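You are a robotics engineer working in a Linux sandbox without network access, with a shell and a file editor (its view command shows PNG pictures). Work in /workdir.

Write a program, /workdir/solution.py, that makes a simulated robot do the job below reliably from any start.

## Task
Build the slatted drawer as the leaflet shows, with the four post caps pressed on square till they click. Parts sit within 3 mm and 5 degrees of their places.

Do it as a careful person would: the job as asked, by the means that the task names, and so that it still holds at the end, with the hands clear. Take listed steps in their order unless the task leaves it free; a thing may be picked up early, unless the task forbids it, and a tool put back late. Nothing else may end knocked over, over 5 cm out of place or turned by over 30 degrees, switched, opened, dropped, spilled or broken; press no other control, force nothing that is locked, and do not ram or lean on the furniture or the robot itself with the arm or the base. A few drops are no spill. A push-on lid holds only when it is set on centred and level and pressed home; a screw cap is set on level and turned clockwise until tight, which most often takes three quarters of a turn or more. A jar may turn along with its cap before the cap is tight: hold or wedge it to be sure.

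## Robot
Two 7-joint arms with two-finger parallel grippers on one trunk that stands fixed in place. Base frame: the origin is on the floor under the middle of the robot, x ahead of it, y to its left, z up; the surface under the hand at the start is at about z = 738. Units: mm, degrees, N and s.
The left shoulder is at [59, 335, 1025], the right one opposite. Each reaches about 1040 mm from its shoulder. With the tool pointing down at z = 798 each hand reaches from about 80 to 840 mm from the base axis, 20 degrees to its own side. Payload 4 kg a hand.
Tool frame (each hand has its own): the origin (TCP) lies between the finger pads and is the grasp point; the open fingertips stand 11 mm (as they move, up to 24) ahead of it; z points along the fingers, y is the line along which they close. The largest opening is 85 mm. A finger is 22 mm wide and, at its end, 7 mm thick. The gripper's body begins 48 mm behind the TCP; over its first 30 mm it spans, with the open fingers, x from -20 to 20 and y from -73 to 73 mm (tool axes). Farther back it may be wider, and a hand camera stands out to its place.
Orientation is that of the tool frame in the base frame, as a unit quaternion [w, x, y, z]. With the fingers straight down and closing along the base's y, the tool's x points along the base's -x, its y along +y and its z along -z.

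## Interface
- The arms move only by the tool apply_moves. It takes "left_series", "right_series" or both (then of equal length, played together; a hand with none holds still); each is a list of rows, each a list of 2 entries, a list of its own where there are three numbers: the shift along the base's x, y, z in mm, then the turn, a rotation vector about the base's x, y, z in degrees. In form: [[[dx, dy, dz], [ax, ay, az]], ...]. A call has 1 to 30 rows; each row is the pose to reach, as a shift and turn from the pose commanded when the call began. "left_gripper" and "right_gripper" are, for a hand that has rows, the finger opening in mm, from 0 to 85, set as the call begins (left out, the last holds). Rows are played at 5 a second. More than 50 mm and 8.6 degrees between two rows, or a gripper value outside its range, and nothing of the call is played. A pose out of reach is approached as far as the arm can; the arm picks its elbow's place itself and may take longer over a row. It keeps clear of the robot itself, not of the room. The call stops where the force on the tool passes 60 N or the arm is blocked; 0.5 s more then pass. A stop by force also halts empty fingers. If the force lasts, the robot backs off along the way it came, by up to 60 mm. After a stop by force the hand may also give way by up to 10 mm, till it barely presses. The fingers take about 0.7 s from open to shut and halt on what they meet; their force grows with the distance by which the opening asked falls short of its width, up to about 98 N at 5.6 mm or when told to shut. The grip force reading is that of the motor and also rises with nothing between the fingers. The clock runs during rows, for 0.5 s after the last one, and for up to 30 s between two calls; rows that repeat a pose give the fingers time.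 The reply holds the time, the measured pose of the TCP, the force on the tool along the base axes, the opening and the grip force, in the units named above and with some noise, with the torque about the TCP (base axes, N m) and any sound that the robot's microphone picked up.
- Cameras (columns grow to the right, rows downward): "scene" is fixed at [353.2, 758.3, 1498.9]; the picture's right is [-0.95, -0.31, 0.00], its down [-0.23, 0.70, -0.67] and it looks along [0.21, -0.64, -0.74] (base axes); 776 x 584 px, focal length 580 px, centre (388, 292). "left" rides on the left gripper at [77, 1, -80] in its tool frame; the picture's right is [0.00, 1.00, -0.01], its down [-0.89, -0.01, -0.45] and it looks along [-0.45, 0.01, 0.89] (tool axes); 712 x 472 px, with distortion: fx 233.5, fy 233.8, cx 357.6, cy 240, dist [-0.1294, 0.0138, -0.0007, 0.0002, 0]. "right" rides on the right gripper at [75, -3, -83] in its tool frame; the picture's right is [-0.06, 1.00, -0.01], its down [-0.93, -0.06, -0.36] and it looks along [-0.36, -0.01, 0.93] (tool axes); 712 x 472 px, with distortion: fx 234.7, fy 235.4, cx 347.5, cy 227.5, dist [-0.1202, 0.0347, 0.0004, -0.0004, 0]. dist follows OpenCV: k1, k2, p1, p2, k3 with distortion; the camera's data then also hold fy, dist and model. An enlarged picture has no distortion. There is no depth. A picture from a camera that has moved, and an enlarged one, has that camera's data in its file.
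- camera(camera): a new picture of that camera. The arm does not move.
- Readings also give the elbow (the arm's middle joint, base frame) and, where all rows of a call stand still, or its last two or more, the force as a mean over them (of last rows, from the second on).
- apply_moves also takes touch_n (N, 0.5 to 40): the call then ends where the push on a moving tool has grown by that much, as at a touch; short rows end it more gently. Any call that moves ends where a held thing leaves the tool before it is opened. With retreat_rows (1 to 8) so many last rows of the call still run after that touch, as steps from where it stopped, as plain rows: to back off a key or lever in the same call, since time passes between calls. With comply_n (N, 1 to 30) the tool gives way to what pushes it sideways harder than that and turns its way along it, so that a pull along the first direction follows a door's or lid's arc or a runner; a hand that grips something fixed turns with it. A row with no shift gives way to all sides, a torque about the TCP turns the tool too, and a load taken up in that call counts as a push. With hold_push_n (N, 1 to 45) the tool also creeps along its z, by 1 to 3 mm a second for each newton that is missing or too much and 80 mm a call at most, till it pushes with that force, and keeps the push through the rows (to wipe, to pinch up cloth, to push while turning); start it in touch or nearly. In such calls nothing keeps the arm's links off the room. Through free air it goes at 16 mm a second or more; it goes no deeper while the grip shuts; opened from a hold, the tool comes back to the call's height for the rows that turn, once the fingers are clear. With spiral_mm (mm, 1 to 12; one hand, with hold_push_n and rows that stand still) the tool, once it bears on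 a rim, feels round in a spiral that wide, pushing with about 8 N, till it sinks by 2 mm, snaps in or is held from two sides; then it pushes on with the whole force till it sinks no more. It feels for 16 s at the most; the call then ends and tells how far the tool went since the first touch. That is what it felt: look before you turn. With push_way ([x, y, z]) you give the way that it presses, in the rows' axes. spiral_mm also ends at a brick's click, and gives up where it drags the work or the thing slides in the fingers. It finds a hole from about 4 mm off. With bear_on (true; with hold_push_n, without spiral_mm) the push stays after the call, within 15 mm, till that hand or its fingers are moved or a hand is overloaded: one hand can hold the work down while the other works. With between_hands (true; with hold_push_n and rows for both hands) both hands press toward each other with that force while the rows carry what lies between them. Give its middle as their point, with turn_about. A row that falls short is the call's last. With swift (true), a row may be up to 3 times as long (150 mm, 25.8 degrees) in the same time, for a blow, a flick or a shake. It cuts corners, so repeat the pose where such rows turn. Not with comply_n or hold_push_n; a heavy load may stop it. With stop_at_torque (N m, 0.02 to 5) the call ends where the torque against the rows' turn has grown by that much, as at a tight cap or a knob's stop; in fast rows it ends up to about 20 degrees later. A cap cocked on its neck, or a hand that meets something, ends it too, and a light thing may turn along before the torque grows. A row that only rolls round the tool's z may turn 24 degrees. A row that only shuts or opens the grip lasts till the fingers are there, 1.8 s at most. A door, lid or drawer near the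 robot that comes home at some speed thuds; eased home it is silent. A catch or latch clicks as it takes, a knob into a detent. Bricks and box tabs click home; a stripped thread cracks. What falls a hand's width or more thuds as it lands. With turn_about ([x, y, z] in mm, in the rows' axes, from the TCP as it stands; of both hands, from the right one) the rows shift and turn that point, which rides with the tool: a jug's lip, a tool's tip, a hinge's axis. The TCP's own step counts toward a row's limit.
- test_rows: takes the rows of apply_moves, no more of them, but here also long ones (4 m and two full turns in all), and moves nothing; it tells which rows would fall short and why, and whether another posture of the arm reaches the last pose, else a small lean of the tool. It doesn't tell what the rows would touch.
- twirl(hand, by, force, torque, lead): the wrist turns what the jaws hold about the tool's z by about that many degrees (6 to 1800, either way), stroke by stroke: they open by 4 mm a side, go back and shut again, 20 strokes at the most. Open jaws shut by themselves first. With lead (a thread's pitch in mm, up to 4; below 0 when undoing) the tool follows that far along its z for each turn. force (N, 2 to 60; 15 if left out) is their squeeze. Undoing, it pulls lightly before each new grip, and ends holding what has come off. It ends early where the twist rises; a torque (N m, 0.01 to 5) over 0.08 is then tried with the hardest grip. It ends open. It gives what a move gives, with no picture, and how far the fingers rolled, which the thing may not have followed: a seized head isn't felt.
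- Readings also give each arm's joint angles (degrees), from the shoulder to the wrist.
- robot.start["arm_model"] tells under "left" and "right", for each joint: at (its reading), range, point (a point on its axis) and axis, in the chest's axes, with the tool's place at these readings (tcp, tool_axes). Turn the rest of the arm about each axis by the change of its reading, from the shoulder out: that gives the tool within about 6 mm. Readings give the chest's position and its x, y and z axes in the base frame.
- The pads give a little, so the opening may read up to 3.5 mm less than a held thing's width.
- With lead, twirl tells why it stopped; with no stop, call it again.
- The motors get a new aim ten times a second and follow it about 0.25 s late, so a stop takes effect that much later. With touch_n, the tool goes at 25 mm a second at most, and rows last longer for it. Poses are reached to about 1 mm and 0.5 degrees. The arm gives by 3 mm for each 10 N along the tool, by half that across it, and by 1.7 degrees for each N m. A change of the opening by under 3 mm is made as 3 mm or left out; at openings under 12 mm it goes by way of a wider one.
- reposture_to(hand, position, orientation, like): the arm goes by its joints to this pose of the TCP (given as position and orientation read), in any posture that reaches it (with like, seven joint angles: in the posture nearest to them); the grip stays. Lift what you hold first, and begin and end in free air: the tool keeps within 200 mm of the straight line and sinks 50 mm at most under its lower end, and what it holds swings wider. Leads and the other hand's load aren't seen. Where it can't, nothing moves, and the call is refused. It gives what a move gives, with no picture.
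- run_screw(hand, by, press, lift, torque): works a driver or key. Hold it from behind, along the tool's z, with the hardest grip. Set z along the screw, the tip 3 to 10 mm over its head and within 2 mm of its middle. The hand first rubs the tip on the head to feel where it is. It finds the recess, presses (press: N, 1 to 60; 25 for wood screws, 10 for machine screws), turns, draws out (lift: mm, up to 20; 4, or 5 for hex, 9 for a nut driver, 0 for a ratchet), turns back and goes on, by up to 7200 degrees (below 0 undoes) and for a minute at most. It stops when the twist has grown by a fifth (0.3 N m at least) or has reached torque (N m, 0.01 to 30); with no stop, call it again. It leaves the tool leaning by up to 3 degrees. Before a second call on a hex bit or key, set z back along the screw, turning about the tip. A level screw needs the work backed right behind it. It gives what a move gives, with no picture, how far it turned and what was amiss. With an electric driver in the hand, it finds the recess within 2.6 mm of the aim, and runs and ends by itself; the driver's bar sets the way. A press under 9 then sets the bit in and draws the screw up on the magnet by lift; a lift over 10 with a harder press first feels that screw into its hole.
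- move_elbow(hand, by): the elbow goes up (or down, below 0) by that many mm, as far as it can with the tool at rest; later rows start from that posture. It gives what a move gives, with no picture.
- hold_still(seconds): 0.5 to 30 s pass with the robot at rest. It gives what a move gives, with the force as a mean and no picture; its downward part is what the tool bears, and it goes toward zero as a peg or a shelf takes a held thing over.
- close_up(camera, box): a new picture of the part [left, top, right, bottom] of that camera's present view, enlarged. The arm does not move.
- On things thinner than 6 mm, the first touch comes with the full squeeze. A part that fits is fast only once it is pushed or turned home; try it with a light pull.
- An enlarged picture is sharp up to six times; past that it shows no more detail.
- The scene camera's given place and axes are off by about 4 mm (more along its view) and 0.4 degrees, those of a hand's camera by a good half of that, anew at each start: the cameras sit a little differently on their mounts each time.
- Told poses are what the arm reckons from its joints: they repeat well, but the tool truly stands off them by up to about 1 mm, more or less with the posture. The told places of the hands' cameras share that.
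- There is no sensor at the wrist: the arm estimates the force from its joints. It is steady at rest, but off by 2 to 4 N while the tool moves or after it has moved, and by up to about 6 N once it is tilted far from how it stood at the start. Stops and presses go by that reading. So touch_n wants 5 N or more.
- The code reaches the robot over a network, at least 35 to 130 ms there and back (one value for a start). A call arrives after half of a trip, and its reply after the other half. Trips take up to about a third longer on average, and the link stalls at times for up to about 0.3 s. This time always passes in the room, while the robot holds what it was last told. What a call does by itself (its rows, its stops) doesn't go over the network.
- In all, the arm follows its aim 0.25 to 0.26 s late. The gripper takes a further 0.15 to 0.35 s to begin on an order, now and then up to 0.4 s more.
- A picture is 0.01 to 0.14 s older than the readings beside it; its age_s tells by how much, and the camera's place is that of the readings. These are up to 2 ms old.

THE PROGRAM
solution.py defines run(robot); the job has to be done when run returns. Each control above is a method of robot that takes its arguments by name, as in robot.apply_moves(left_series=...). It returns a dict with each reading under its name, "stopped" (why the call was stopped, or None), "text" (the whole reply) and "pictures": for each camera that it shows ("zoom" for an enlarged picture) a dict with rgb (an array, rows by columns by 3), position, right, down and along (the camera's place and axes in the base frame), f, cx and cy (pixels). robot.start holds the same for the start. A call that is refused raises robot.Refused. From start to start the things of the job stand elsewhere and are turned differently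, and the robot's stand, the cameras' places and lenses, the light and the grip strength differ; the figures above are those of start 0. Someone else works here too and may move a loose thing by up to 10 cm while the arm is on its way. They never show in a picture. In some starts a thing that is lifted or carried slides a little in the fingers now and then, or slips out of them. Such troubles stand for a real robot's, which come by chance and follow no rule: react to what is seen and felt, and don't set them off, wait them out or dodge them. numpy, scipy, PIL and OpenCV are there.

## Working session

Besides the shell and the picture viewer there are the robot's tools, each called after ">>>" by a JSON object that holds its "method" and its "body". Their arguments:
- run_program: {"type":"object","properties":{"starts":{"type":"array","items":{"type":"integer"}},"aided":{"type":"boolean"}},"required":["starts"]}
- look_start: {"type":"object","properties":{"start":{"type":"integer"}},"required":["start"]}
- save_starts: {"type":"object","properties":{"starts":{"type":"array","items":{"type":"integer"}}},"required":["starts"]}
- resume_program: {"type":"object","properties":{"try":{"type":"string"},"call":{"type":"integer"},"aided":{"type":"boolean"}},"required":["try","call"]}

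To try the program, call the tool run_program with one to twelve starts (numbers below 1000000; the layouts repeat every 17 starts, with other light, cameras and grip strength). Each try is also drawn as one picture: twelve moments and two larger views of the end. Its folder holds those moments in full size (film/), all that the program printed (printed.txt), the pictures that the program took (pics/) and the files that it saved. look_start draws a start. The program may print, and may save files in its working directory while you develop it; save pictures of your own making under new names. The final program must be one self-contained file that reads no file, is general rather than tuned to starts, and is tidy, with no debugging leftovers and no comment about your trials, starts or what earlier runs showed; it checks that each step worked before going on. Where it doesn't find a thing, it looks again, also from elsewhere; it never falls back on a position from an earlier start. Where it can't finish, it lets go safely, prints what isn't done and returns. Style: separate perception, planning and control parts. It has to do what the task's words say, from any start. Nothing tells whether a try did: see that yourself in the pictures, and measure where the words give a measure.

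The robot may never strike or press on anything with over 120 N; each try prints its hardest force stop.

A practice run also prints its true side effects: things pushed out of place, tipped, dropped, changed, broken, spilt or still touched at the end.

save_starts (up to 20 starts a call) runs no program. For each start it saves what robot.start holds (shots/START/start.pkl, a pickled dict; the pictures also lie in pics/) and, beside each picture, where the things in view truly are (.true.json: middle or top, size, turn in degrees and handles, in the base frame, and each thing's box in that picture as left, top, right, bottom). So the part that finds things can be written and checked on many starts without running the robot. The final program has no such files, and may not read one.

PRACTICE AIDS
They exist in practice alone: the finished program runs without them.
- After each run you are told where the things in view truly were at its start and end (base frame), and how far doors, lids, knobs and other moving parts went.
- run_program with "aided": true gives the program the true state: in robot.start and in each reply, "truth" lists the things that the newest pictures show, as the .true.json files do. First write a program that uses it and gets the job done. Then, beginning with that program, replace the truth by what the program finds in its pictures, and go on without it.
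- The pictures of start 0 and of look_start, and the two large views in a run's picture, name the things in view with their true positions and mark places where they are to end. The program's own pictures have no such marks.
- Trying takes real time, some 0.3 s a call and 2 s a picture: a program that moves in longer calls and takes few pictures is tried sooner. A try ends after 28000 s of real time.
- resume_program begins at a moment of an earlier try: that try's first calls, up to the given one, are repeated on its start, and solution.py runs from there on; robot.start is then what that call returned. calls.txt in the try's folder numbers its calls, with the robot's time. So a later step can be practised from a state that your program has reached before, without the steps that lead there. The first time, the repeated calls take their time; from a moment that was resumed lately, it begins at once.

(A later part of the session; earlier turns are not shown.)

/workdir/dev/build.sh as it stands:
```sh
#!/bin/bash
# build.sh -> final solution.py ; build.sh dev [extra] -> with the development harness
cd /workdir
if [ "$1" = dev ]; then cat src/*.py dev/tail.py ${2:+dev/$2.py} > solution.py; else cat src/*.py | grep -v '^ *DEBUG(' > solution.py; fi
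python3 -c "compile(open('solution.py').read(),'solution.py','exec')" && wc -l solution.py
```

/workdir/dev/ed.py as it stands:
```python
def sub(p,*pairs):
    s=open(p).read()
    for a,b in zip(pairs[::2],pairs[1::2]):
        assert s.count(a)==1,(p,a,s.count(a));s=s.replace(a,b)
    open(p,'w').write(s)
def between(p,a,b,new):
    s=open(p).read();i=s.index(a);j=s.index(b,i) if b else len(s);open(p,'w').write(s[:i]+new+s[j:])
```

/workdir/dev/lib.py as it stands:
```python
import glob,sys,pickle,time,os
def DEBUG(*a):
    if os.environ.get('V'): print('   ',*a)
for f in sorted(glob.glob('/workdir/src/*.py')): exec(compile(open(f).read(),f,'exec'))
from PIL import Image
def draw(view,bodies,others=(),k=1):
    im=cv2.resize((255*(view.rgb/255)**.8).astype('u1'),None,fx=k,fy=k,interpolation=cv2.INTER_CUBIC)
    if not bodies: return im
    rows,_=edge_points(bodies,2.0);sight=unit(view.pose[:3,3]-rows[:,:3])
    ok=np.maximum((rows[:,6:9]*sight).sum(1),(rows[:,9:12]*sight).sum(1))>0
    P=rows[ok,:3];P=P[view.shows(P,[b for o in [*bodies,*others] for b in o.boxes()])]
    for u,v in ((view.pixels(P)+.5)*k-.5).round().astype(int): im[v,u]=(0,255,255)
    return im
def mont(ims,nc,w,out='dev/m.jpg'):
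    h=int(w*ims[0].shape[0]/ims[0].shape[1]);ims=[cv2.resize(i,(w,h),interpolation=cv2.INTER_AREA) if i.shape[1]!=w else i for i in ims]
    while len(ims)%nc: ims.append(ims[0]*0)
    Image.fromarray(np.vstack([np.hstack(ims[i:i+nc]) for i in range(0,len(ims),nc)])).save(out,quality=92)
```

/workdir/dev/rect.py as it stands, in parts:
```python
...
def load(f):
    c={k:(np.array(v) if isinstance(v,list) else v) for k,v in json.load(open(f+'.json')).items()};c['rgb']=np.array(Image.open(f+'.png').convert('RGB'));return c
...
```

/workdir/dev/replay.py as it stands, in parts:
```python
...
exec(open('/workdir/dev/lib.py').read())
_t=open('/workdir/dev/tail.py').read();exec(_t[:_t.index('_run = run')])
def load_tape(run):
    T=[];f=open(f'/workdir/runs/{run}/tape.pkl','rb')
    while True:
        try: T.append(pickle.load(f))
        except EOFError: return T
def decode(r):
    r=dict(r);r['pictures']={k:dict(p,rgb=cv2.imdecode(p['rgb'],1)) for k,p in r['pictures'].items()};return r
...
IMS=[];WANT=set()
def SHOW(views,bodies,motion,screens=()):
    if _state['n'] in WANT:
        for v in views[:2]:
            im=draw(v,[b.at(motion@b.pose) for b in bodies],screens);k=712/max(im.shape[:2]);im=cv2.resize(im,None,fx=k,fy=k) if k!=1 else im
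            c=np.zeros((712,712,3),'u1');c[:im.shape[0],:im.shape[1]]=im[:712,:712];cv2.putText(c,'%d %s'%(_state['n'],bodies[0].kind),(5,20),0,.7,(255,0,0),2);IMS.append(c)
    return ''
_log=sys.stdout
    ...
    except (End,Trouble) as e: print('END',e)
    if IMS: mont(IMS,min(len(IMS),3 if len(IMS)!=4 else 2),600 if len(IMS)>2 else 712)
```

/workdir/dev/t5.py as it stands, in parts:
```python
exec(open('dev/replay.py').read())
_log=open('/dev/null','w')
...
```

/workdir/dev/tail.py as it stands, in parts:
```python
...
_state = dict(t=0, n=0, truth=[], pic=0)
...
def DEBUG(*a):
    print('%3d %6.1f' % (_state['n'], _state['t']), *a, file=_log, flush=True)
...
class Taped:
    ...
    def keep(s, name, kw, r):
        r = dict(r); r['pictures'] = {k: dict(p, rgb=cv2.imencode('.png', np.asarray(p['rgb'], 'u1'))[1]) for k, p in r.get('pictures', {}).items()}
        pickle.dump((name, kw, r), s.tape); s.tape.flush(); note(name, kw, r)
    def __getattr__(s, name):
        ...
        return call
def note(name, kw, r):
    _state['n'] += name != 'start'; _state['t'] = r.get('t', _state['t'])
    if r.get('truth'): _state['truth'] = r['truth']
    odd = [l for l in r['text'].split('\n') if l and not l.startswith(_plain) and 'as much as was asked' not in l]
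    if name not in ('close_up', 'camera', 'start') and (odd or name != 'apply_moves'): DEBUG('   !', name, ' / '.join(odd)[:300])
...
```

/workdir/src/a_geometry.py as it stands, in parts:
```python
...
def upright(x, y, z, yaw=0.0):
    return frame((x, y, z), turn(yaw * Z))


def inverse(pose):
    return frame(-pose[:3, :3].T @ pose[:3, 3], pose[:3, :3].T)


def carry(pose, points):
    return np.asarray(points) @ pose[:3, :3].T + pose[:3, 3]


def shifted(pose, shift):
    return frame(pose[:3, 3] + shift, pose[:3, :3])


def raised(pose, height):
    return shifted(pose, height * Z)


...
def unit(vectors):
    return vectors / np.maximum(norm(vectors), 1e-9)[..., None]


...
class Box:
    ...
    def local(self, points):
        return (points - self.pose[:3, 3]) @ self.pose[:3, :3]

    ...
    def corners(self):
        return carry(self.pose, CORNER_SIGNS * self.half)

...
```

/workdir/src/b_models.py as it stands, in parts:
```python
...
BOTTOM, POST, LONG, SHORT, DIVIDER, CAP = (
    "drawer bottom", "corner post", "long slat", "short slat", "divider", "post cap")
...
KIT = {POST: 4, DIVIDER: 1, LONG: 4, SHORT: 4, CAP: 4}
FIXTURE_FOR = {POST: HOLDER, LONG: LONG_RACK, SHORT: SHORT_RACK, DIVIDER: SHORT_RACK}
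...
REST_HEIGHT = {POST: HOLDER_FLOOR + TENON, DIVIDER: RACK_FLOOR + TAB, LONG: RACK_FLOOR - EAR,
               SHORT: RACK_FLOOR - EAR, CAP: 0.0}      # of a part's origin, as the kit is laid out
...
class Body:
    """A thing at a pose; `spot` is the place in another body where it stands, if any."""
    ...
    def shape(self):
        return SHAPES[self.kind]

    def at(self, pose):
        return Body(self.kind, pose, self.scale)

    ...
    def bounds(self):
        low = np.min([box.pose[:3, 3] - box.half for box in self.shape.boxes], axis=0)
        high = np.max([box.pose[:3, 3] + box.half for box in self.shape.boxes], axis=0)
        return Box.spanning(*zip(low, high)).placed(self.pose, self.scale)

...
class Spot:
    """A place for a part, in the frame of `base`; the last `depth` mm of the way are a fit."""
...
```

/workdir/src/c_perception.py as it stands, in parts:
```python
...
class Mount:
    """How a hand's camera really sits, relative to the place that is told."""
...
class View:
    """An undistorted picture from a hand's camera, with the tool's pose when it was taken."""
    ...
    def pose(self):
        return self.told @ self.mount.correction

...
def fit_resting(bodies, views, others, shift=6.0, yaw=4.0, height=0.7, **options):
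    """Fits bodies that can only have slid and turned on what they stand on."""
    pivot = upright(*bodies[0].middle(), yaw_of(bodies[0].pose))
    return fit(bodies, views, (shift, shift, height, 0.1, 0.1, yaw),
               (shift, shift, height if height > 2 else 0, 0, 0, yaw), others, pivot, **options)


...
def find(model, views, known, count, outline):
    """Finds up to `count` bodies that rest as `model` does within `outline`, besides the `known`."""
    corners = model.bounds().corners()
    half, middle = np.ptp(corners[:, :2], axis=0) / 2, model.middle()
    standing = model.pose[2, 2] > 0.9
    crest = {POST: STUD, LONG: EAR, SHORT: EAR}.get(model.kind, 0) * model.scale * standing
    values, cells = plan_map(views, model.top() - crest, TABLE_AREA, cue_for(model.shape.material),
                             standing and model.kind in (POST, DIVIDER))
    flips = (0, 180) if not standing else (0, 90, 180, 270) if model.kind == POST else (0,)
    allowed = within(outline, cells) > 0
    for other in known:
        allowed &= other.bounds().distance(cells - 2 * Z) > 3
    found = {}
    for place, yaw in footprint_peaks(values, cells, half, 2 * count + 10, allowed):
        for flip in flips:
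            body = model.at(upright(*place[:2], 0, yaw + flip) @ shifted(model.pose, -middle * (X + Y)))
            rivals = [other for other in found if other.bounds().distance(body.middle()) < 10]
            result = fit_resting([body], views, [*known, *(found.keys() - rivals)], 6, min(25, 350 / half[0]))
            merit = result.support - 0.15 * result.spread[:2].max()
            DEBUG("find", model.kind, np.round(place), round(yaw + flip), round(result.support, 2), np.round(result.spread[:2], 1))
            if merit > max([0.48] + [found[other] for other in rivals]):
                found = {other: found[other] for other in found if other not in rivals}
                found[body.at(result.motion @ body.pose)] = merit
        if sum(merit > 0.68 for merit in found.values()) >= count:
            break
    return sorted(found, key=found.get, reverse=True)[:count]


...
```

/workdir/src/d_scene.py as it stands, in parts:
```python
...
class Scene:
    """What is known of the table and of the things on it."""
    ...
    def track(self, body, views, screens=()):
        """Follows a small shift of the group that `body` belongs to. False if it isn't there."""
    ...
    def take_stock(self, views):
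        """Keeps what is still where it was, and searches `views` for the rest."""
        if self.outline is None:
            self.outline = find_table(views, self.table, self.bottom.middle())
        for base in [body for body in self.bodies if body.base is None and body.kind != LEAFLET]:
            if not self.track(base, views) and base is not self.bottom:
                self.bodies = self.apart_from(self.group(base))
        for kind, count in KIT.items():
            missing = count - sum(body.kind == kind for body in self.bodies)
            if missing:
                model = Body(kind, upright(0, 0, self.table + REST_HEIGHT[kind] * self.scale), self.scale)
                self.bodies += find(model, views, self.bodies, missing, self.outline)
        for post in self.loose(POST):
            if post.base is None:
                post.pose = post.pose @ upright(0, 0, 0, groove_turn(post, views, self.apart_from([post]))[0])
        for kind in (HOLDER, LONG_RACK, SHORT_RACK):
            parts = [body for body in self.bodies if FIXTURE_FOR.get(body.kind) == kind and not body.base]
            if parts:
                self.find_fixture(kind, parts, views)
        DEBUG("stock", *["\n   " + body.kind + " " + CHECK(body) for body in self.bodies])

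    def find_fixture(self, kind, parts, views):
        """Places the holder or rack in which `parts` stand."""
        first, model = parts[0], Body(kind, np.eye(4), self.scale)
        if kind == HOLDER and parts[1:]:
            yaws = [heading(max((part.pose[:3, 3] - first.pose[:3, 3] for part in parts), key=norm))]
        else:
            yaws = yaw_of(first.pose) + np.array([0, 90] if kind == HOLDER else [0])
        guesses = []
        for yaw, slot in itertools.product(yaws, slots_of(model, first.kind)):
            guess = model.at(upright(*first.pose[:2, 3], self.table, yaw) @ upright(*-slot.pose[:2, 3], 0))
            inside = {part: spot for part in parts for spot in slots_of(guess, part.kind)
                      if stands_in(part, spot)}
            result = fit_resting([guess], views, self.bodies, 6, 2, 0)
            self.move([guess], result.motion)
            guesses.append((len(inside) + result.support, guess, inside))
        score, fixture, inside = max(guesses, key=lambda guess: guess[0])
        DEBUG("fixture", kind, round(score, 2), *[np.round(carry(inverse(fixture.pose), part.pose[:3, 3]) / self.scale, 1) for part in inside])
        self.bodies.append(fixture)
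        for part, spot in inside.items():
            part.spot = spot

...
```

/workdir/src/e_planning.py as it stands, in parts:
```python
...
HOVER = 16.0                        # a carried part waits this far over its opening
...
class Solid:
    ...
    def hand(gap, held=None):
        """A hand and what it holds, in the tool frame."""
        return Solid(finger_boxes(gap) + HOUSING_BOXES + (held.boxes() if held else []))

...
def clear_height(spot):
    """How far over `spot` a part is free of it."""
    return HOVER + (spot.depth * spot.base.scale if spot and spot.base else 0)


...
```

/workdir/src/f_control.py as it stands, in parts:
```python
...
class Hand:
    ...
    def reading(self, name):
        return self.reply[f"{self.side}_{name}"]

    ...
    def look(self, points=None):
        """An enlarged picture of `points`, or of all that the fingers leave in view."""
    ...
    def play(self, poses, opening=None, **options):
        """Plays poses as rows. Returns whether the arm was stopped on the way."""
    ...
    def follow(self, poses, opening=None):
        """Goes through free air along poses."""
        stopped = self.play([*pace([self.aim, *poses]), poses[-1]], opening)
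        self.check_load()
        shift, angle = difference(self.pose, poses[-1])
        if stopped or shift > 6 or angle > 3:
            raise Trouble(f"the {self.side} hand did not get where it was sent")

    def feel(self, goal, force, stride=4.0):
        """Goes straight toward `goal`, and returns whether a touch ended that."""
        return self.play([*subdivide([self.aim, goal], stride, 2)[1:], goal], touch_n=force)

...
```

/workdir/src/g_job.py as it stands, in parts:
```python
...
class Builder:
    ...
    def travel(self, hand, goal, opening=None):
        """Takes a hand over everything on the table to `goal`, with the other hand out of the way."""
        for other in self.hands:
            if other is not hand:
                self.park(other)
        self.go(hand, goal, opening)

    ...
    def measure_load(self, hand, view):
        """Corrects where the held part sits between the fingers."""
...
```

```bash
cd /workdir; f(){ grep -v "^   [a-z]\| find \|alone\|^  File\|^    " runs/$1/log.txt | cut -c1-190; }; f 008_start12 | grep "calibration 0"; f 008_start12 | tail -33; f 008_start1 | grep "calibration 0"; f 008_start1 | tail -34; f 008_start4 | tail -7; grep "post cap" runs/008_start4/log.txt | head -12
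```

```text
 56  102.4 calibration 0.9665 740.8 0.94 [4.5 0.6 -4.2 | 0.1 0.0 -0.2] [0.7 0.1 -1.8 | -0.0 0.2 -0.1] err(-0.9 0.9 -1.0, 0.3 tilt 0) ['true 0.9698 [741.0, 758.0]']
122  254.8   pinpoint short slat 0.96 [-0.0 0.1 0.0 | -0.0 -0.0 0.2] [0.3 0.1] err(-2.0 1.8 -0.2, 0.2 tilt 0)
125  260.2   gripped short slat 7.6 7.7 47.2
129  269.8   load short slat 0.89 [0.1 0.2 -1.8 | 0.1 -0.5 0.3] [0.6 0.2 1.8 0.3 0.8 0.2]  err(-0.6 -0.1 -0.5, 0.1 tilt 0)
129  269.8   track drawer bottom 0.9 [-1.1 1.1 -0.7 | 0.2 -0.0 0.2] [0.1 0.1 0.2] 
132  279.2   inserted short slat short by 1.4 [ 0.6 -0.6] [0.6, 1.1, 0.3]
135  282.2   track drawer bottom 0.93 [0.3 -0.2 -1.1 | 0.1 0.1 0.1] [0.1 0.1 0.1] 
135  282.2   placed short slat 0.97 [0.3 0.4 -0.2 | 0.3 -0.4 0.3] err(-0.9 0.4 0.3, 0.4 tilt 0)
135  282.2 TRANSFER long slat left tilt 0 cost 2.6 seat [ 0. 71.  0.]
137  286.6   track long rack 0.94 [-0.4 -0.0 -0.5 | 0.0 0.0 -0.1] [0.1 0.1 0.1] 
137  286.6   pinpoint long slat 0.99 [-0.2 0.4 0.0 | -0.0 0.0 -0.0] [0.3 0.1] err(-0.6 -0.3 -0.1, 0.0 tilt 0)
140  292.3   gripped long slat 7.6 7.7 46.9
143  297.7   load long slat 0.98 [0.3 -0.2 -0.5 | 0.1 0.3 0.0] [0.4 0.2 1.8 0.3 0.7 0.1]  err(-0.5 0.5 -0.7, 0.2 tilt 0)
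143  297.7   track drawer bottom 0.92 [0.4 0.8 -1.1 | -0.2 -0.3 0.1] [0.1 0.1 0.2] 
146  307.0   inserted long slat short by 0.1 [0.7 0.4] [-0.7, 0.2, 1.1]
149  310.2   track drawer bottom 0.92 [0.0 -0.2 -0.3 | -0.0 -0.2 -0.1] [0.1 0.1 0.1] 
149  310.2   placed long slat 0.97 [0.3 -0.5 -2.1 | -0.6 -0.8 0.1] err(-1.2 0.8 -0.1, 0.4 tilt 0)
149  310.2 TRANSFER short slat left tilt 0 cost 2.6 seat [-116.    0.    0.]
151  315.9   track short rack 0.95 [-0.1 -0.0 -0.6 | -0.0 -0.1 0.0] [0.1 0.1 0.1] 
151  315.9   pinpoint short slat 0.97 [-0.1 0.1 0.0 | -0.0 -0.0 0.0] [0.3 0.1] err(-1.8 1.1 -0.3, 0.1 tilt 0)
154  321.3   gripped short slat 7.6 7.7 47.0
158  330.9   load short slat 0.91 [1.0 0.2 -0.8 | 0.1 1.6 0.0] [0.6 0.2 1.8 0.3 0.9 0.2]  err(-0.5 -0.0 -0.7, -0.5 tilt 1)
158  330.9   track drawer bottom 0.93 [-0.4 -0.7 -0.7 | 0.1 -0.2 -0.1] [0.1 0.1 0.2] 
160  334.0   inserted short slat short by 86.1 [ 0.3 -0.1] [1.0, 1.3, 1.2]
162  335.2   load short slat 0.95 [0.7 -0.1 -0.3 | 0.0 1.1 0.0] [0.6 0.2 1.8 0.3 1.  0.2]  err(-0.7 -1.2 -0.6, -0.3 tilt 2)
162  335.2   track drawer bottom 0.93 [0.3 0.1 -1.2 | -0.0 -0.1 0.0] [0.1 0.1 0.2] 
164  338.3   inserted short slat short by 85.1 [ 0.3 -0.7] [0.5, 0.1, 1.4]
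166  339.4   load short slat 0.93 [0.1 -0.1 -0.8 | 0.0 -0.5 -0.0] [0.6 0.2 1.8 0.3 1.1 0.2]  err(-1.5 -2.4 -0.0, 0.3 tilt 3)
166  339.4   track drawer bottom 0.92 [0.1 0.0 -1.1 | -0.0 -0.0 -0.0] [0.1 0.1 0.2] 
168  342.6   inserted short slat short by 86.0 [ 0.6 -1.2] [0.2, -0.2, 0.9]
169  343.8 Traceback (most recent call last):
<run_path>.Trouble: a short slat does not go in

169  343.8 END cpu 25
 55   94.9 calibration 0.9344 737.2 0.93 [2.2 0.8 0.1 | -0.0 -0.1 -0.0] [0.6 -0.7 -4.1 | 0.1 -0.1 0.0] err(-0.4 0.5 -0.8, -0.2 tilt 0) ['true 0.9395 [737.0, 754.0]']
 57  111.9   track post holder 0.96 [-0.4 0.1 0.5 | 0.1 -0.1 0.2] [0.1 0.1 0.3] 
 57  111.9   pinpoint corner post 0.98 [-0.0 -0.3 -0.0 | 0.0 0.0 -0.3] [0.1 0.2] err(-0.2 -0.6 0.5, -0.3 tilt 0)
 60  117.3   gripped corner post 24.4 24.3 46.8
 64  127.1   load corner post 0.96 [0.0 0.1 1.0 | -0.2 -0.2 0.0] [0.7 0.2 0.9 0.2 0.4 0.3]  err(-0.4 -0.7 0.2, 0.2 tilt 1)
 64  127.1   track drawer bottom 0.91 [-0.3 -0.2 -0.4 | -0.0 0.0 -0.1] [0.1 0.2 0.2] 
 66  130.3   inserted corner post short by -0.9 [-0.   0.3] [-0.6, 0.1, 5.3]
 69  133.7   track drawer bottom 0.93 [-0.1 1.6 -0.1 | -0.0 -0.1 0.2] [0.1 0.1 0.2] 
 69  133.7   placed corner post 0.98 [0.3 1.3 -2.3 | -0.0 -0.0 -0.0] err(0.1 0.3 0.9, -0.1 tilt 0)
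 69  133.7 TRANSFER corner post left tilt 0 cost 0.9 seat [116.  71.   0.]
 71  140.1   track post holder 0.97 [-0.1 0.4 0.6 | 0.0 0.1 -0.1] [0.1 0.1 0.2] 
 71  140.1   pinpoint corner post 0.94 [0.2 -0.1 -0.0 | -0.0 0.0 -0.4] [0.1 0.2] err(-0.2 0.2 -0.1, 0.4 tilt 0)
 74  145.7   gripped corner post 24.4 24.3 47.1
 77  152.5   load corner post 0.94 [-0.1 0.2 0.7 | -0.3 -0.5 0.0] [0.6 0.1 0.7 0.2 0.4 0.3]  err(-0.6 0.6 0.1, 0.0 tilt 1)
 77  152.5   track drawer bottom 0.97 [-0.7 -0.0 -0.5 | -0.0 0.0 -0.1] [0.1 0.1 0.2] 
 79  155.9   inserted corner post short by -1.2 [-0.1 -0.5] [0.5, 0.5, 1.5]
 82  158.9   track drawer bottom 0.89 [-0.1 -0.5 -0.7 | 0.2 0.1 0.1] [0.1 0.1 0.2] 
 82  158.9   placed corner post 0.93 [0.3 0.6 -0.8 | -0.4 -0.1 0.1] err(-1.3 -0.1 0.3, -0.1 tilt 0)
 82  158.9 TRANSFER corner post left tilt 0 cost 0.8 seat [-116.  -71.    0.]
 84  163.2   track post holder 0.98 [-0.5 0.4 0.3 | 0.0 -0.1 0.6] [0.1 0.1 0.2] 
 84  163.2   pinpoint corner post 0.98 [0.0 -0.0 -0.0 | 0.0 0.0 -0.6] [0.1 0.2] err(0.4 0.1 -0.3, 0.1 tilt 0)
 87  168.7   gripped corner post 24.4 24.3 46.6
 90  175.7   load corner post 0.99 [0.2 -0.1 1.9 | -0.0 -0.4 0.0] [0.6 0.1 0.7 0.2 0.3 0.3]  err(-0.1 -0.2 1.4, -0.1 tilt 0)
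 90  175.7   track drawer bottom 0.96 [0.5 -0.5 -0.6 | -0.1 0.0 -0.1] [0.1 0.1 0.2] 
 92  178.5   inserted corner post short by 10.8 [ 0.1 -0.2] [0.9, 1.6, 0.6]
 94  179.7   load corner post 0.99 [-0.2 -0.1 0.3 | -0.0 -0.0 0.0] [0.6 0.1 0.7 0.2 0.3 0.3]  err(-0.3 -0.5 -0.2, -0.1 tilt 1)
 94  179.7   track drawer bottom 0.97 [0.4 0.1 -0.4 | -0.1 0.0 0.1] [0.1 0.1 0.2] 
 96  182.3   inserted corner post short by 10.7 [-0.2 -0.5] [-0.2, -1.2, 1.4]
 98  183.5   load corner post 0.99 [0.2 -0.1 0.3 | -0.0 -0.0 0.0] [0.7 0.2 0.8 0.2 0.4 0.3]  err(-0.1 -0.1 0.3, -0.1 tilt 1)
 98  183.5   track drawer bottom 0.96 [0.2 0.2 -0.5 | -0.0 0.0 0.0] [0.1 0.1 0.2] 
100  186.4   inserted corner post short by 9.2 [-0.8 -0.1] [0.9, 1.2, -1.0]
101  187.6 Traceback (most recent call last):
<run_path>.Trouble: a corner post does not go in

101  187.6 END cpu 21
254  494.8   placed divider 1.0 [0.5 0.0 -1.0 | -0.0 -0.3 0.1] err(-0.5 -0.6 0.3, 0.4 tilt 0)
254  494.8 TRANSFER post cap left tilt 0 cost 5.1 seat [116.  71.  92.]
256  500.1   track post cap 0.17 [-5.7 -0.6 -0.0 | 0.0 -0.0 -0.8] [1.4 0.5 0.7] 
256  500.1 Traceback (most recent call last):
<run_path>.Trouble: a post cap is not where it was seen

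256  500.1 END cpu 35
 55   92.4 find post cap [ 540. -482.  757.] 70 0.99 [0.3 0.3]
 55   92.4 find post cap [452. 280. 757.] 60 0.6 [0.3 0.3]
 55   92.4 find post cap [440. 168. 757.] 30 0.39 [0.2 0.2]
 55   92.4 find post cap [438. 138. 757.] 10 0.4 [0.3 0.2]
 55   92.4 find post cap [642. 170. 757.] 70 0.49 [0.3 0.3]
 55   92.4 find post cap [ 174. -444.  757.] 20 0.46 [0.7 0.4]
 55   92.4 find post cap [190.  60. 757.] 80 0.45 [0.2 0.4]
 55   92.4 find post cap [190.  26. 757.] 10 0.44 [0.4 0.2]
 55   92.4 find post cap [ 266. -266.  757.] 0 0.97 [0.2 0.2]
 55   92.4 find post cap [188.   0. 757.] 80 0.43 [0.2 0.4]
 55   92.4 find post cap [188. -52. 757.] 70 0.41 [0.2 0.5]
 55   92.4 find post cap [362. 170. 757.] 50 0.44 [0.3 0.3]
```

```bash
cd /workdir && python3 - <<'EOF'
exec(open('dev/ed.py').read())
between('dev/replay.py',"            im=draw(v,[b.at","    return ''","""            K=float(os.environ.get('K',1));bb=[b.at(motion@b.pose) for b in bodies];im=draw(v,bb,screens,K)
            if K>1:
                u,w=np.int32(np.array(eval(os.environ.get('C','(356,200)')))*K);im=im[max(w-237,0):,max(u-356,0):]
            c=np.zeros((475,712,3),'u1');im=im[:475,:712];c[:im.shape[0],:im.shape[1]]=im;cv2.putText(c,'%d %s'%(_state['n'],bodies[0].kind),(5,20),0,.7,(255,0,0),2);IMS.append(c)
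""")
sub('dev/replay.py',"600 if len(IMS)>2 else 712","600 if len(IMS)>4 else 712")
EOF
K=2.2 C="(356,215)" python3 dev/replay.py 008_start12 158,166 | tail -1; cp dev/m.jpg dev/m2.jpg; K=3 C="(356,150)" python3 dev/replay.py 008_start1 90,98 | tail -1
```

```text
END the left hand did not get where it was sent
END tape ended
```

View /workdir/dev/m2.jpg

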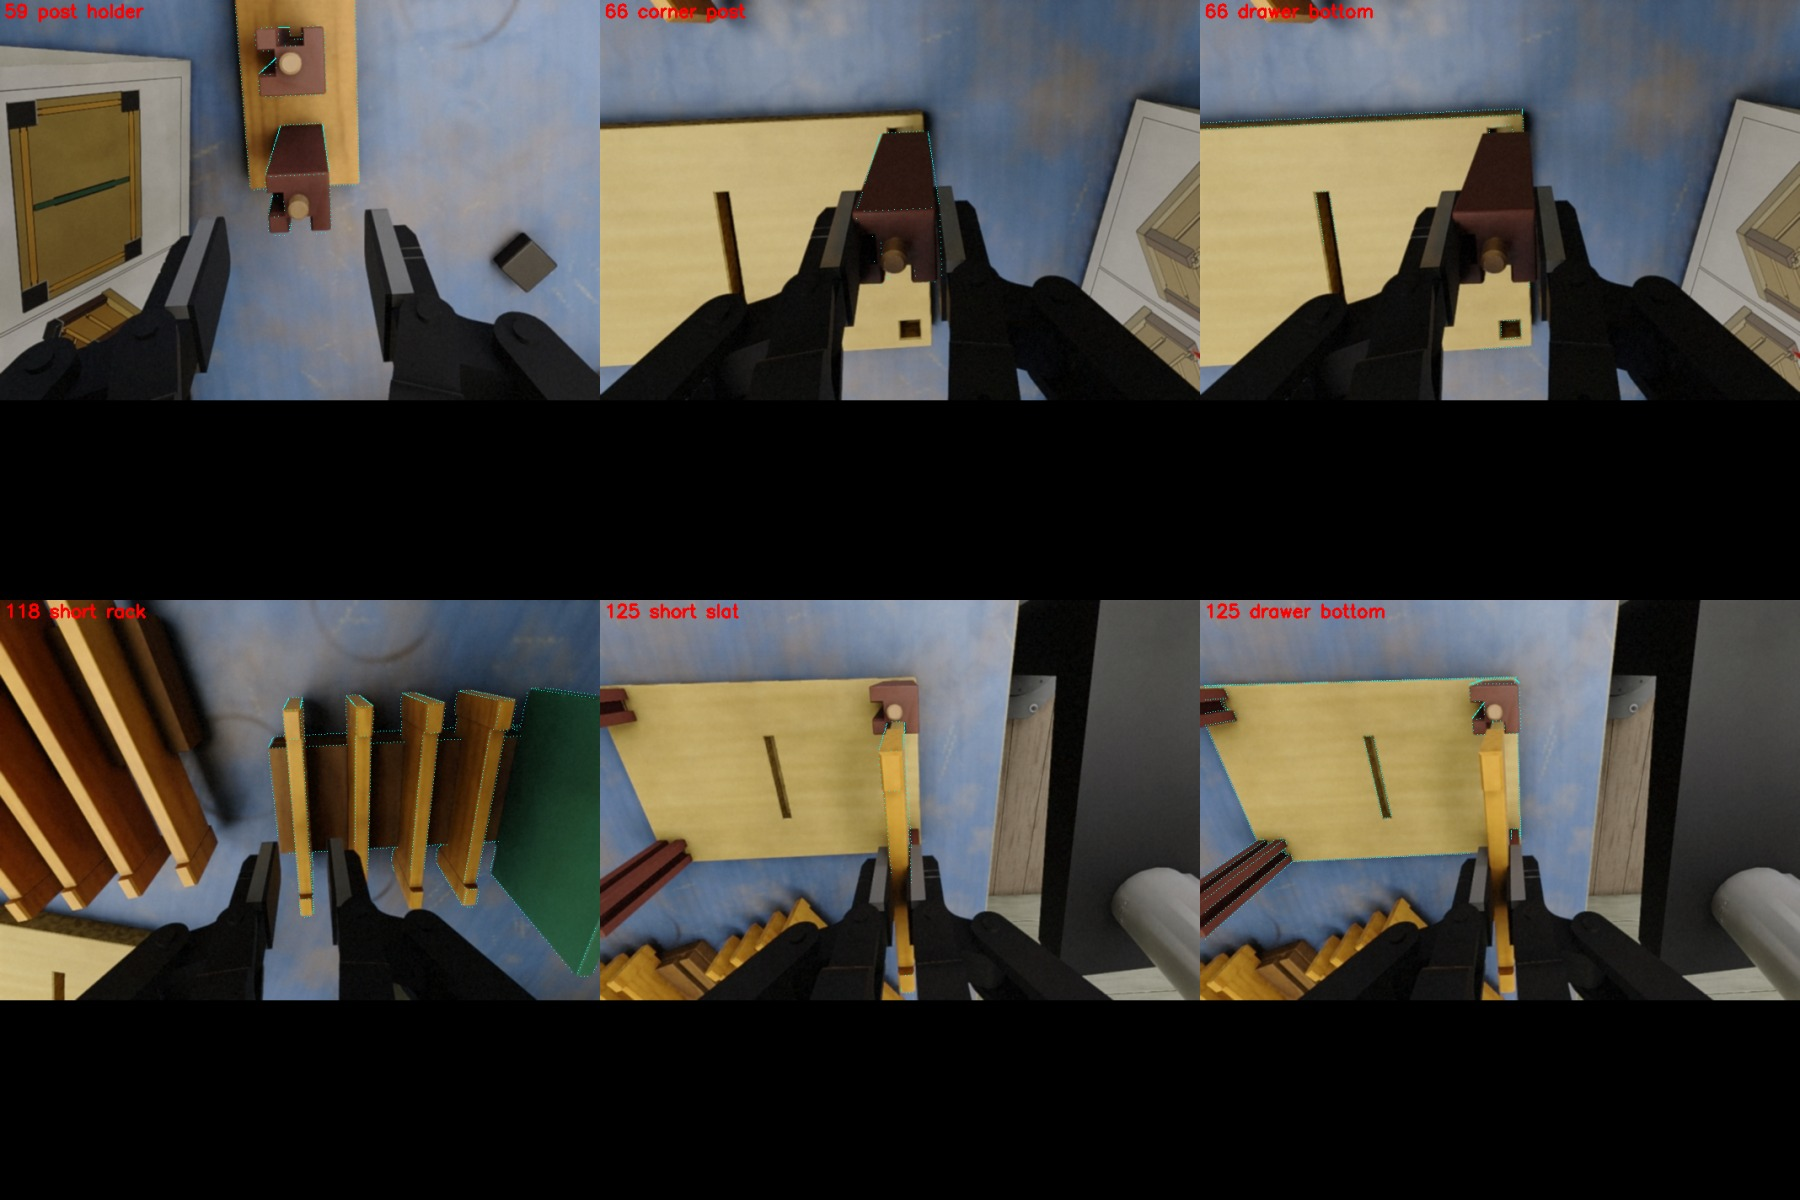

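View /workdir/dev/m.jpg

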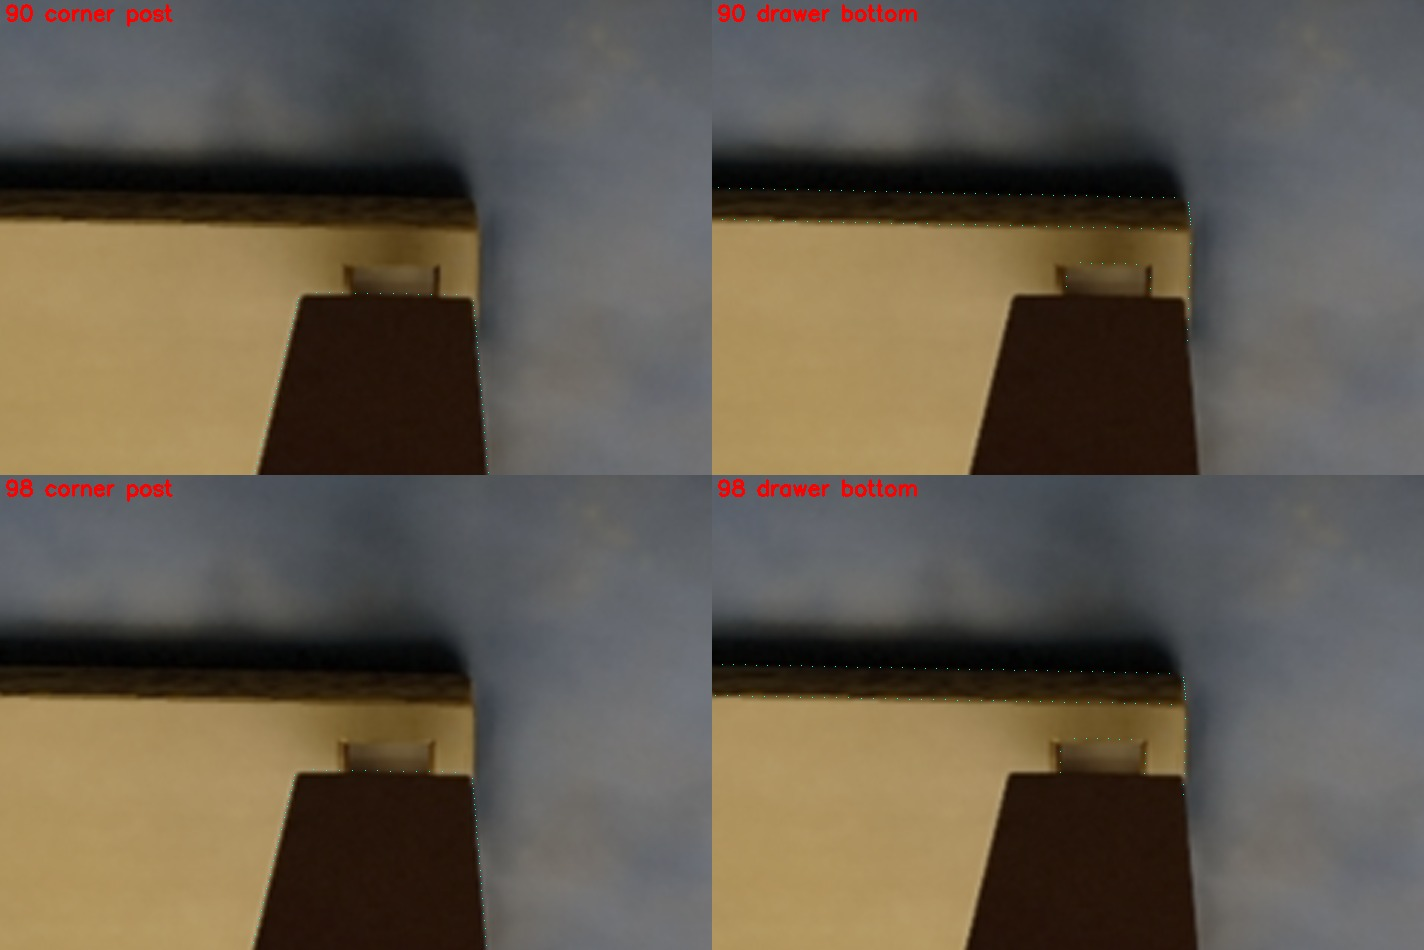

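```bash
cd /workdir && python3 - <<'EOF'
exec(open('dev/ed.py').read())
sub('src/c_perception.py',"[*known, *(found.keys() - rivals)], 6, min(25, 350 / half[0]))","others, 6, min(25, 350 / half[0]))",
"            result = fit_resting([body], views, others, 6,","            others = [other for other in (*known, *found) if other not in rivals]\n            result = fit_resting([body], views, others, 6,")
sub('dev/tail.py',"        pickle.dump((name, kw, r), s.tape); s.tape.flush()","        if name == 'close_up': r['snap'] = snapshot()\n        pickle.dump((name, kw, r), s.tape); s.tape.flush()",
"def note(",'''def snapshot():
    import sys
    f = sys._getframe(); names = []; B = None; loc = {}
    while f:
        if isinstance(f.f_locals.get('self'), Builder):
            B = f.f_locals['self']; names.append(f.f_code.co_name)
            for k in ('part', 'spot'):
                if k in f.f_locals: loc.setdefault(k, f.f_locals[k])
        f = f.f_back
    if B is None: return None
    S = B.scene; ix = lambda b: S.bodies.index(b) if b in S.bodies else None
    sp = lambda s: s and (s.kind, ix(s.base), s.local.copy(), s.depth)
    return dict(where=names, table=S.table, scale=S.scale, outline=S.outline, part=ix(loc.get('part')), spot=sp(loc.get('spot')),
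                bodies=[(b.kind, b.pose.copy(), b.scale, sp(b.spot), b in S.built.values()) for b in S.bodies],
                hands={h.side: (h.mount.correction.copy(), h.load and (h.load.kind, h.load.pose.copy()), h.pose, h.gap) for h in B.hands})
def note(''')
sub('src/d_scene.py','''        for kind, count in KIT.items():
            missing = count - sum(body.kind == kind for body in self.bodies)
            if missing:
                model = Body(kind, upright(0, 0, self.table + REST_HEIGHT[kind] * self.scale), self.scale)
                self.bodies += find(model, views, self.bodies, missing, self.outline)
''','''        for kind in FIXTURE_FOR:
            self.search(kind, views)
''','''        DEBUG("stock"''','''        self.search(CAP, views)
        DEBUG("stock"''','''    def find_fixture''','''    def search(self, kind, views):
        missing = KIT[kind] - sum(body.kind == kind for body in self.bodies)
        if missing:
            model = Body(kind, upright(0, 0, self.table + REST_HEIGHT[kind] * self.scale), self.scale)
            self.bodies += find(model, views, self.bodies, missing, self.outline)

    def find_fixture''')
EOF
cat >> dev/replay.py <<'EOF'
def snaps(run):
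    """yields (call, where, scene, view, load, part, spot, truth)"""
    from types import SimpleNamespace as NS
    for i,(n,k,r) in enumerate(load_tape(run)):
        if n!='close_up' or isinstance(r,str) or not r.get('snap') or k['camera']=='scene': continue
        s=r['snap'];S=Scene();S.table,S.scale,S.outline=s['table'],s['scale'],s['outline'];S.bodies=[Body(*b[:3]) for b in s['bodies']]
        sp=lambda t:t and Spot(t[0],None if t[1] is None else S.bodies[t[1]],t[2],t[3])
        for b,t in zip(S.bodies,s['bodies']):
            b.spot=sp(t[3])
            if t[4]: S.built[b.spot]=b
            if b.kind==BOTTOM: S.bottom=b
        c,l,tool,gap=s['hands'][k['camera']];_state['truth']=r.get('truth') or [];_state['n']=i
        yield NS(i=i,where=s['where'],S=S,side=k['camera'],mk=lambda r=r,c=c,tool=tool,gap=gap:View(decode(r)['pictures']['zoom'],Mount(c),tool,gap),gap=gap,load=l and Body(*l,S.scale),part=None if s['part'] is None else S.bodies[s['part']],spot=sp(s['spot']),truth=r.get('truth'),raw=s)
EOF
grep "post cap" runs/008_start4/log.txt | tail -n +13
cat > dev/x1.py <<'EOF'

_seen = {}
_insert = Builder.insert
def _aimed(self, hand, spot, first):
    there = hand.load.at(spot.pose).bounds()
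    view = hand.look(np.vstack([carry(hand.pose, hand.load.bounds().corners()), Box(there.pose, there.half + (45, 45, 0)).corners()]))
    keep = hand.load.pose; self.measure_load(hand, view); hand.load.pose = keep
    self.scene.track(spot.base, [view], [hand.load.at(view.tool @ hand.load.pose)])
    return spot.pose @ inverse(hand.load.pose)
def seated_look(self, hand, spot):
    view = hand.look(); keep = [(b, b.pose) for b in self.scene.bodies]
    self.scene.track(spot.base, [view], [hand.load.at(view.tool @ hand.load.pose)])
    DEBUG('  SEATED in-hand error', np.round((inverse(hand.pose) @ spot.pose)[:3, 3] - hand.load.pose[:3, 3], 1))
    for b, p in keep: b.pose = p
def insert(self, hand, spot):
    n = _seen[spot.kind] = _seen.get(spot.kind, 0) + 1
    self.travel(hand, raised(spot.pose, clear_height(spot)) @ inverse(hand.load.pose))
    trials = {POST: [[(1, 0), (-1, 0), (0, 1), (0, -1)], [(2, 0), (-2, 0), (0, 2), (0, -2)], [(3, 0), (0, -3)], []], SHORT: [[(1.2, 0), (-1.2, 0), (0, 1.2), (0, -1.2)], [(0, 2.2), (0, -2.2), (2.4, 0), (-2.4, 0)], [], []],
              LONG: [[(0, 1.2), (0, -1.2)], [(0, 2.5), (2.4, 0)], [], []], DIVIDER: [[], [(0, 1.2), (1.2, 0)]], CAP: [[], [], [], []]}[spot.kind][min(n, 4) - 1]
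    for dx, dy in trials + [(0, 0)]:
        seated = _aimed(self, hand, spot, True)
        seated = shifted(seated, dx * unit(seated[:3, 0] * (X + Y)) + dy * seated[:3, 1])
        hand.follow([raised(seated, clear_height(spot) - HOVER + 5)])
        def st(tag):
            d = hand.pose[:3, 3] - seated[:3, 3]
            DEBUG('  TRY', spot.kind, (dx, dy), tag, 'short', round(d[2], 1), np.round(seated[:3, :2].T @ (d * (X + Y)), 1), hand.reading('ft_force'), hand.reading('moment'))
            return d[2] < 4
        hand.feel(raised(seated, -4), 6, 3)
        if not st('6N') and spot.kind != CAP:
            hand.feel(raised(seated, -4), 16 if spot.kind in (POST, DIVIDER) else 9, 2)
            if not st('more'):
                hand.play([hand.aim] * 5, hold_push_n=8, spiral_mm=4, push_way=[0, 0, -1]); hand.aim = hand.pose
                if not st('spiral'):
                    hand.feel(raised(hand.aim, seated[2, 3] - 4 - hand.aim[2, 3]), 6, 3); st('after')
        if (dx, dy) != (0, 0): hand.follow([raised(hand.aim, seated[2, 3] - hand.aim[2, 3] + clear_height(spot))])
    seated_look(self, hand, spot)
Builder.insert = insert
EOF
dev/build.sh dev x1
```

```text
 55   92.4 find post cap [188. -26. 757.] 10 0.42 [0.5 0.3]
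 55   92.4 find post cap [716. 298. 757.] 10 0.35 [0.5 0.4]
 55   92.4 find post cap [190.  86. 757.] 80 0.46 [0.2 0.4]
 55   92.4 find post cap [454. 308. 757.] 60 0.45 [0.3 0.3]
 55   92.4 find post cap [188. -78. 757.] 70 0.39 [0.2 0.4]
 55   92.4 find post cap [192. 110. 757.] 0 0.48 [0.4 0.3]
   post cap err(0.1 -0.6 0.2, 0.1 tilt 0) 
   post cap at(539 -482 751, 70) 
   post cap at(446 287 750, 73) 
254  494.8 TRANSFER post cap left tilt 0 cost 5.1 seat [116.  71.  92.]
256  500.1   track post cap 0.17 [-5.7 -0.6 -0.0 | 0.0 -0.0 -0.8] [1.4 0.5 0.7] 
<run_path>.Trouble: a post cap is not where it was seen
1725 solution.py
```

>>> {"method": "run_program", "body": {"starts": [12,1,16], "aided": true}}

```text
start 12: the program ran to its end; ended at 885 s after 423 calls; force stops 0; side effects: none; picture: runs/009_start12/film.png
truly, at the start (base frame, mm): drawer bottom middle [448.0, 116.0, 750.0], turned -5.0 degrees; corner post middle [532.0, -189.0, 801.0], turned -10.0 degrees; corner post middle [522.0, -245.0, 801.0], turned -100.0 degrees; corner post middle [512.0, -300.0, 801.0], turned -106.0 degrees; corner post middle [502.0, -355.0, 801.0], turned 83.0 degrees; long slat middle [426.0, 353.0, 774.0], turned 115.0 degrees; long slat middle [455.0, 367.0, 774.0], turned 115.0 degrees; long slat middle [485.0, 381.0, 774.0], turned 115.0 degrees; long slat middle [515.0, 395.0, 774.0], turned 115.0 degrees; short slat middle [613.0, 349.0, 774.0], turned 105.0 degrees; short slat middle [645.0, 357.0, 774.0], turned 105.0 degrees; short slat middle [677.0, 366.0, 774.0], turned 105.0 degrees; short slat middle [708.0, 374.0, 774.0], turned 105.0 degrees; divider middle [740.0, 383.0, 799.0], turned 105.0 degrees; post cap middle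 [512.0, -436.0, 748.0], turned -17.0 degrees; post cap middle [403.0, -69.0, 748.0], turned -146.0 degrees
truly, at the end (base frame, mm): drawer bottom middle [450.0, 111.0, 750.0], turned -4.0 degrees; corner post middle [566.0, 172.0, 800.0], turned 176.0 degrees; corner post middle [334.0, 50.0, 800.0], turned -4.0 degrees; corner post middle [558.0, 35.0, 800.0], turned 86.0 degrees; corner post middle [343.0, 186.0, 800.0], turned -94.0 degrees; long slat middle [454.0, 179.0, 824.0], turned 176.0 degrees; long slat middle [446.0, 43.0, 780.0], turned 176.0 degrees; long slat middle [447.0, 42.0, 824.0], turned -4.0 degrees; long slat middle [455.0, 179.0, 780.0], turned 176.0 degrees; short slat middle [562.0, 104.0, 780.0], turned -94.0 degrees; short slat middle [339.0, 119.0, 780.0], turned -94.0 degrees; short slat middle [562.0, 104.0, 824.0], turned -94.0 degrees; short slat middle [339.0, 119.0, 824.0], turned -94.0 degrees; divider middle [450.0, 111.0, 789.0], turned -94.0 degrees; post cap middle [512.0, -436.0, 748.0], turned -17.0 degrees; post cap middle [566.0, 172.0, 853.0], turned -4.0 degrees
_go
    hand.follow([hand.arm.clamp(raised(hand.aim, lift))])
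    ~~~~~~~~~~~^^^^^^^^^^^^^^^^^^^^^^^^^^^^^^^^^^^^^^^^^^
  File "solution.py", line 1363, in follow
    raise Trouble(f"the {self.side} hand did not get where it was sent")
<run_path>.Trouble: the left hand did not get where it was sent

start 1: the program ran to its end; ended at 910 s after 418 calls; force stops 0; side effects: none; picture: runs/009_start1/film.png
truly, at the start (base frame, mm): drawer bottom middle [581.0, 165.0, 746.0], turned -70.0 degrees; corner post middle [488.0, 8.0, 796.0], turned 11.0 degrees; corner post middle [498.0, -46.0, 796.0], turned -164.0 degrees; corner post middle [508.0, -99.0, 796.0], turned 7.0 degrees; corner post middle [518.0, -153.0, 796.0], turned 99.0 degrees; long slat middle [383.0, 415.0, 769.0], turned 104.0 degrees; long slat middle [414.0, 423.0, 769.0], turned 104.0 degrees; long slat middle [445.0, 431.0, 769.0], turned 104.0 degrees; long slat middle [475.0, 438.0, 769.0], turned -76.0 degrees; short slat middle [598.0, 427.0, 769.0], turned 96.0 degrees; short slat middle [630.0, 430.0, 769.0], turned 96.0 degrees; short slat middle [661.0, 433.0, 769.0], turned 96.0 degrees; short slat middle [693.0, 436.0, 769.0], turned 96.0 degrees; divider middle [726.0, 426.0, 793.0], turned 96.0 degrees; post cap middle [423.0, 184.0, 744.0], turned -98.0 degrees; post cap middle [607.0, -162.0, 744.0], turned 21.0 degrees
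truly, at the end (base frame, mm): drawer bottom middle [570.0, 158.0, 746.0], turned -78.0 degrees; corner post middle [611.0, 278.0, 794.0], turned -167.0 degrees; corner post middle [483.0, 250.0, 794.0], turned -78.0 degrees; corner post middle [658.0, 67.0, 794.0], turned 103.0 degrees; corner post middle [529.0, 38.0, 794.0], turned 12.0 degrees; long slat middle [634.0, 173.0, 817.0], turned -78.0 degrees; long slat middle [505.0, 145.0, 817.0], turned 103.0 degrees; long slat middle [634.0, 173.0, 775.0], turned -78.0 degrees; long slat middle [506.0, 145.0, 775.0], turned 102.0 degrees; short slat middle [547.0, 264.0, 775.0], turned -168.0 degrees; short slat middle [593.0, 53.0, 775.0], turned -168.0 degrees; short slat middle [594.0, 53.0, 817.0], turned -167.0 degrees; short slat middle [546.0, 263.0, 817.0], turned -168.0 degrees; divider middle [570.0, 158.0, 784.0], turned -168.0 degrees; post cap middle [416.0, 122.0, 744.0], turned -97.0 degrees; post cap middle [607.0, -162.0, 744.0], turned 21.0 degrees
File "solution.py", line 1554, in transfer
    hand.load = self.seize(hand, part, way.grip)
                ~~~~~~~~~~^^^^^^^^^^^^^^^^^^^^^^
  File "solution.py", line 1495, in seize
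    raise Trouble(f"a {part.kind} is not where it was seen")
<run_path>.Trouble: a post cap is not where it was seen

start 16: the program ran to its end; ended at 964 s after 432 calls; force stops 0; side effects: the hand isn't clear of sd cap; picture: runs/009_start16/film.png
truly, at the start (base frame, mm): drawer bottom middle [526.0, 36.0, 752.0], turned -95.0 degrees; corner post middle [545.0, -175.0, 808.0], turned -14.0 degrees; corner post middle [527.0, -234.0, 808.0], turned -112.0 degrees; corner post middle [510.0, -293.0, 808.0], turned -112.0 degrees; corner post middle [492.0, -352.0, 808.0], turned 160.0 degrees; long slat middle [409.0, 344.0, 779.0], turned 86.0 degrees; long slat middle [445.0, 342.0, 779.0], turned 86.0 degrees; long slat middle [481.0, 340.0, 779.0], turned 86.0 degrees; long slat middle [517.0, 338.0, 779.0], turned 86.0 degrees; short slat middle [570.0, 287.0, 779.0], turned 83.0 degrees; short slat middle [605.0, 283.0, 779.0], turned 83.0 degrees; short slat middle [641.0, 278.0, 779.0], turned 83.0 degrees; short slat middle [677.0, 274.0, 779.0], turned 83.0 degrees; divider middle [712.0, 270.0, 806.0], turned 83.0 degrees; post cap middle [328.0, -95.0, 750.0], turned -98.0 degrees; post cap middle [322.0, 26.0, 750.0], turned 57.0 degrees
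truly, at the end (base frame, mm): drawer bottom middle [539.0, 39.0, 752.0], turned -101.0 degrees; corner post middle [637.0, 150.0, 809.0], turned 169.0 degrees; corner post middle [489.0, 176.0, 807.0], turned -101.0 degrees; corner post middle [443.0, -70.0, 807.0], turned -11.0 degrees; corner post middle [592.0, -100.0, 810.0], turned 79.0 degrees; long slat middle [614.0, 28.0, 847.0], turned 79.0 degrees; long slat middle [466.0, 53.0, 833.0], turned 80.0 degrees; long slat middle [612.0, 23.0, 799.0], turned 81.0 degrees; long slat middle [466.0, 53.0, 785.0], turned 79.0 degrees; short slat middle [516.0, -83.0, 786.0], turned 169.0 degrees; short slat middle [562.0, 161.0, 786.0], turned 170.0 degrees; short slat middle [531.0, -45.0, 792.0], turned -155.0 degrees; short slat middle [553.0, 125.0, 794.0], turned 120.0 degrees; divider middle [539.0, 39.0, 795.0], turned 169.0 degrees; post cap middle [444.0, -66.0, 871.0], turned -101.0 degrees; post cap middle [322.0, 26.0, 750.0], turned 57.0 degrees
_go
    hand.follow([hand.arm.clamp(raised(hand.aim, lift))])
    ~~~~~~~~~~~^^^^^^^^^^^^^^^^^^^^^^^^^^^^^^^^^^^^^^^^^^
  File "solution.py", line 1363, in follow
    raise Trouble(f"the {self.side} hand did not get where it was sent")
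<run_path>.Trouble: the left hand did not get where it was sent
```

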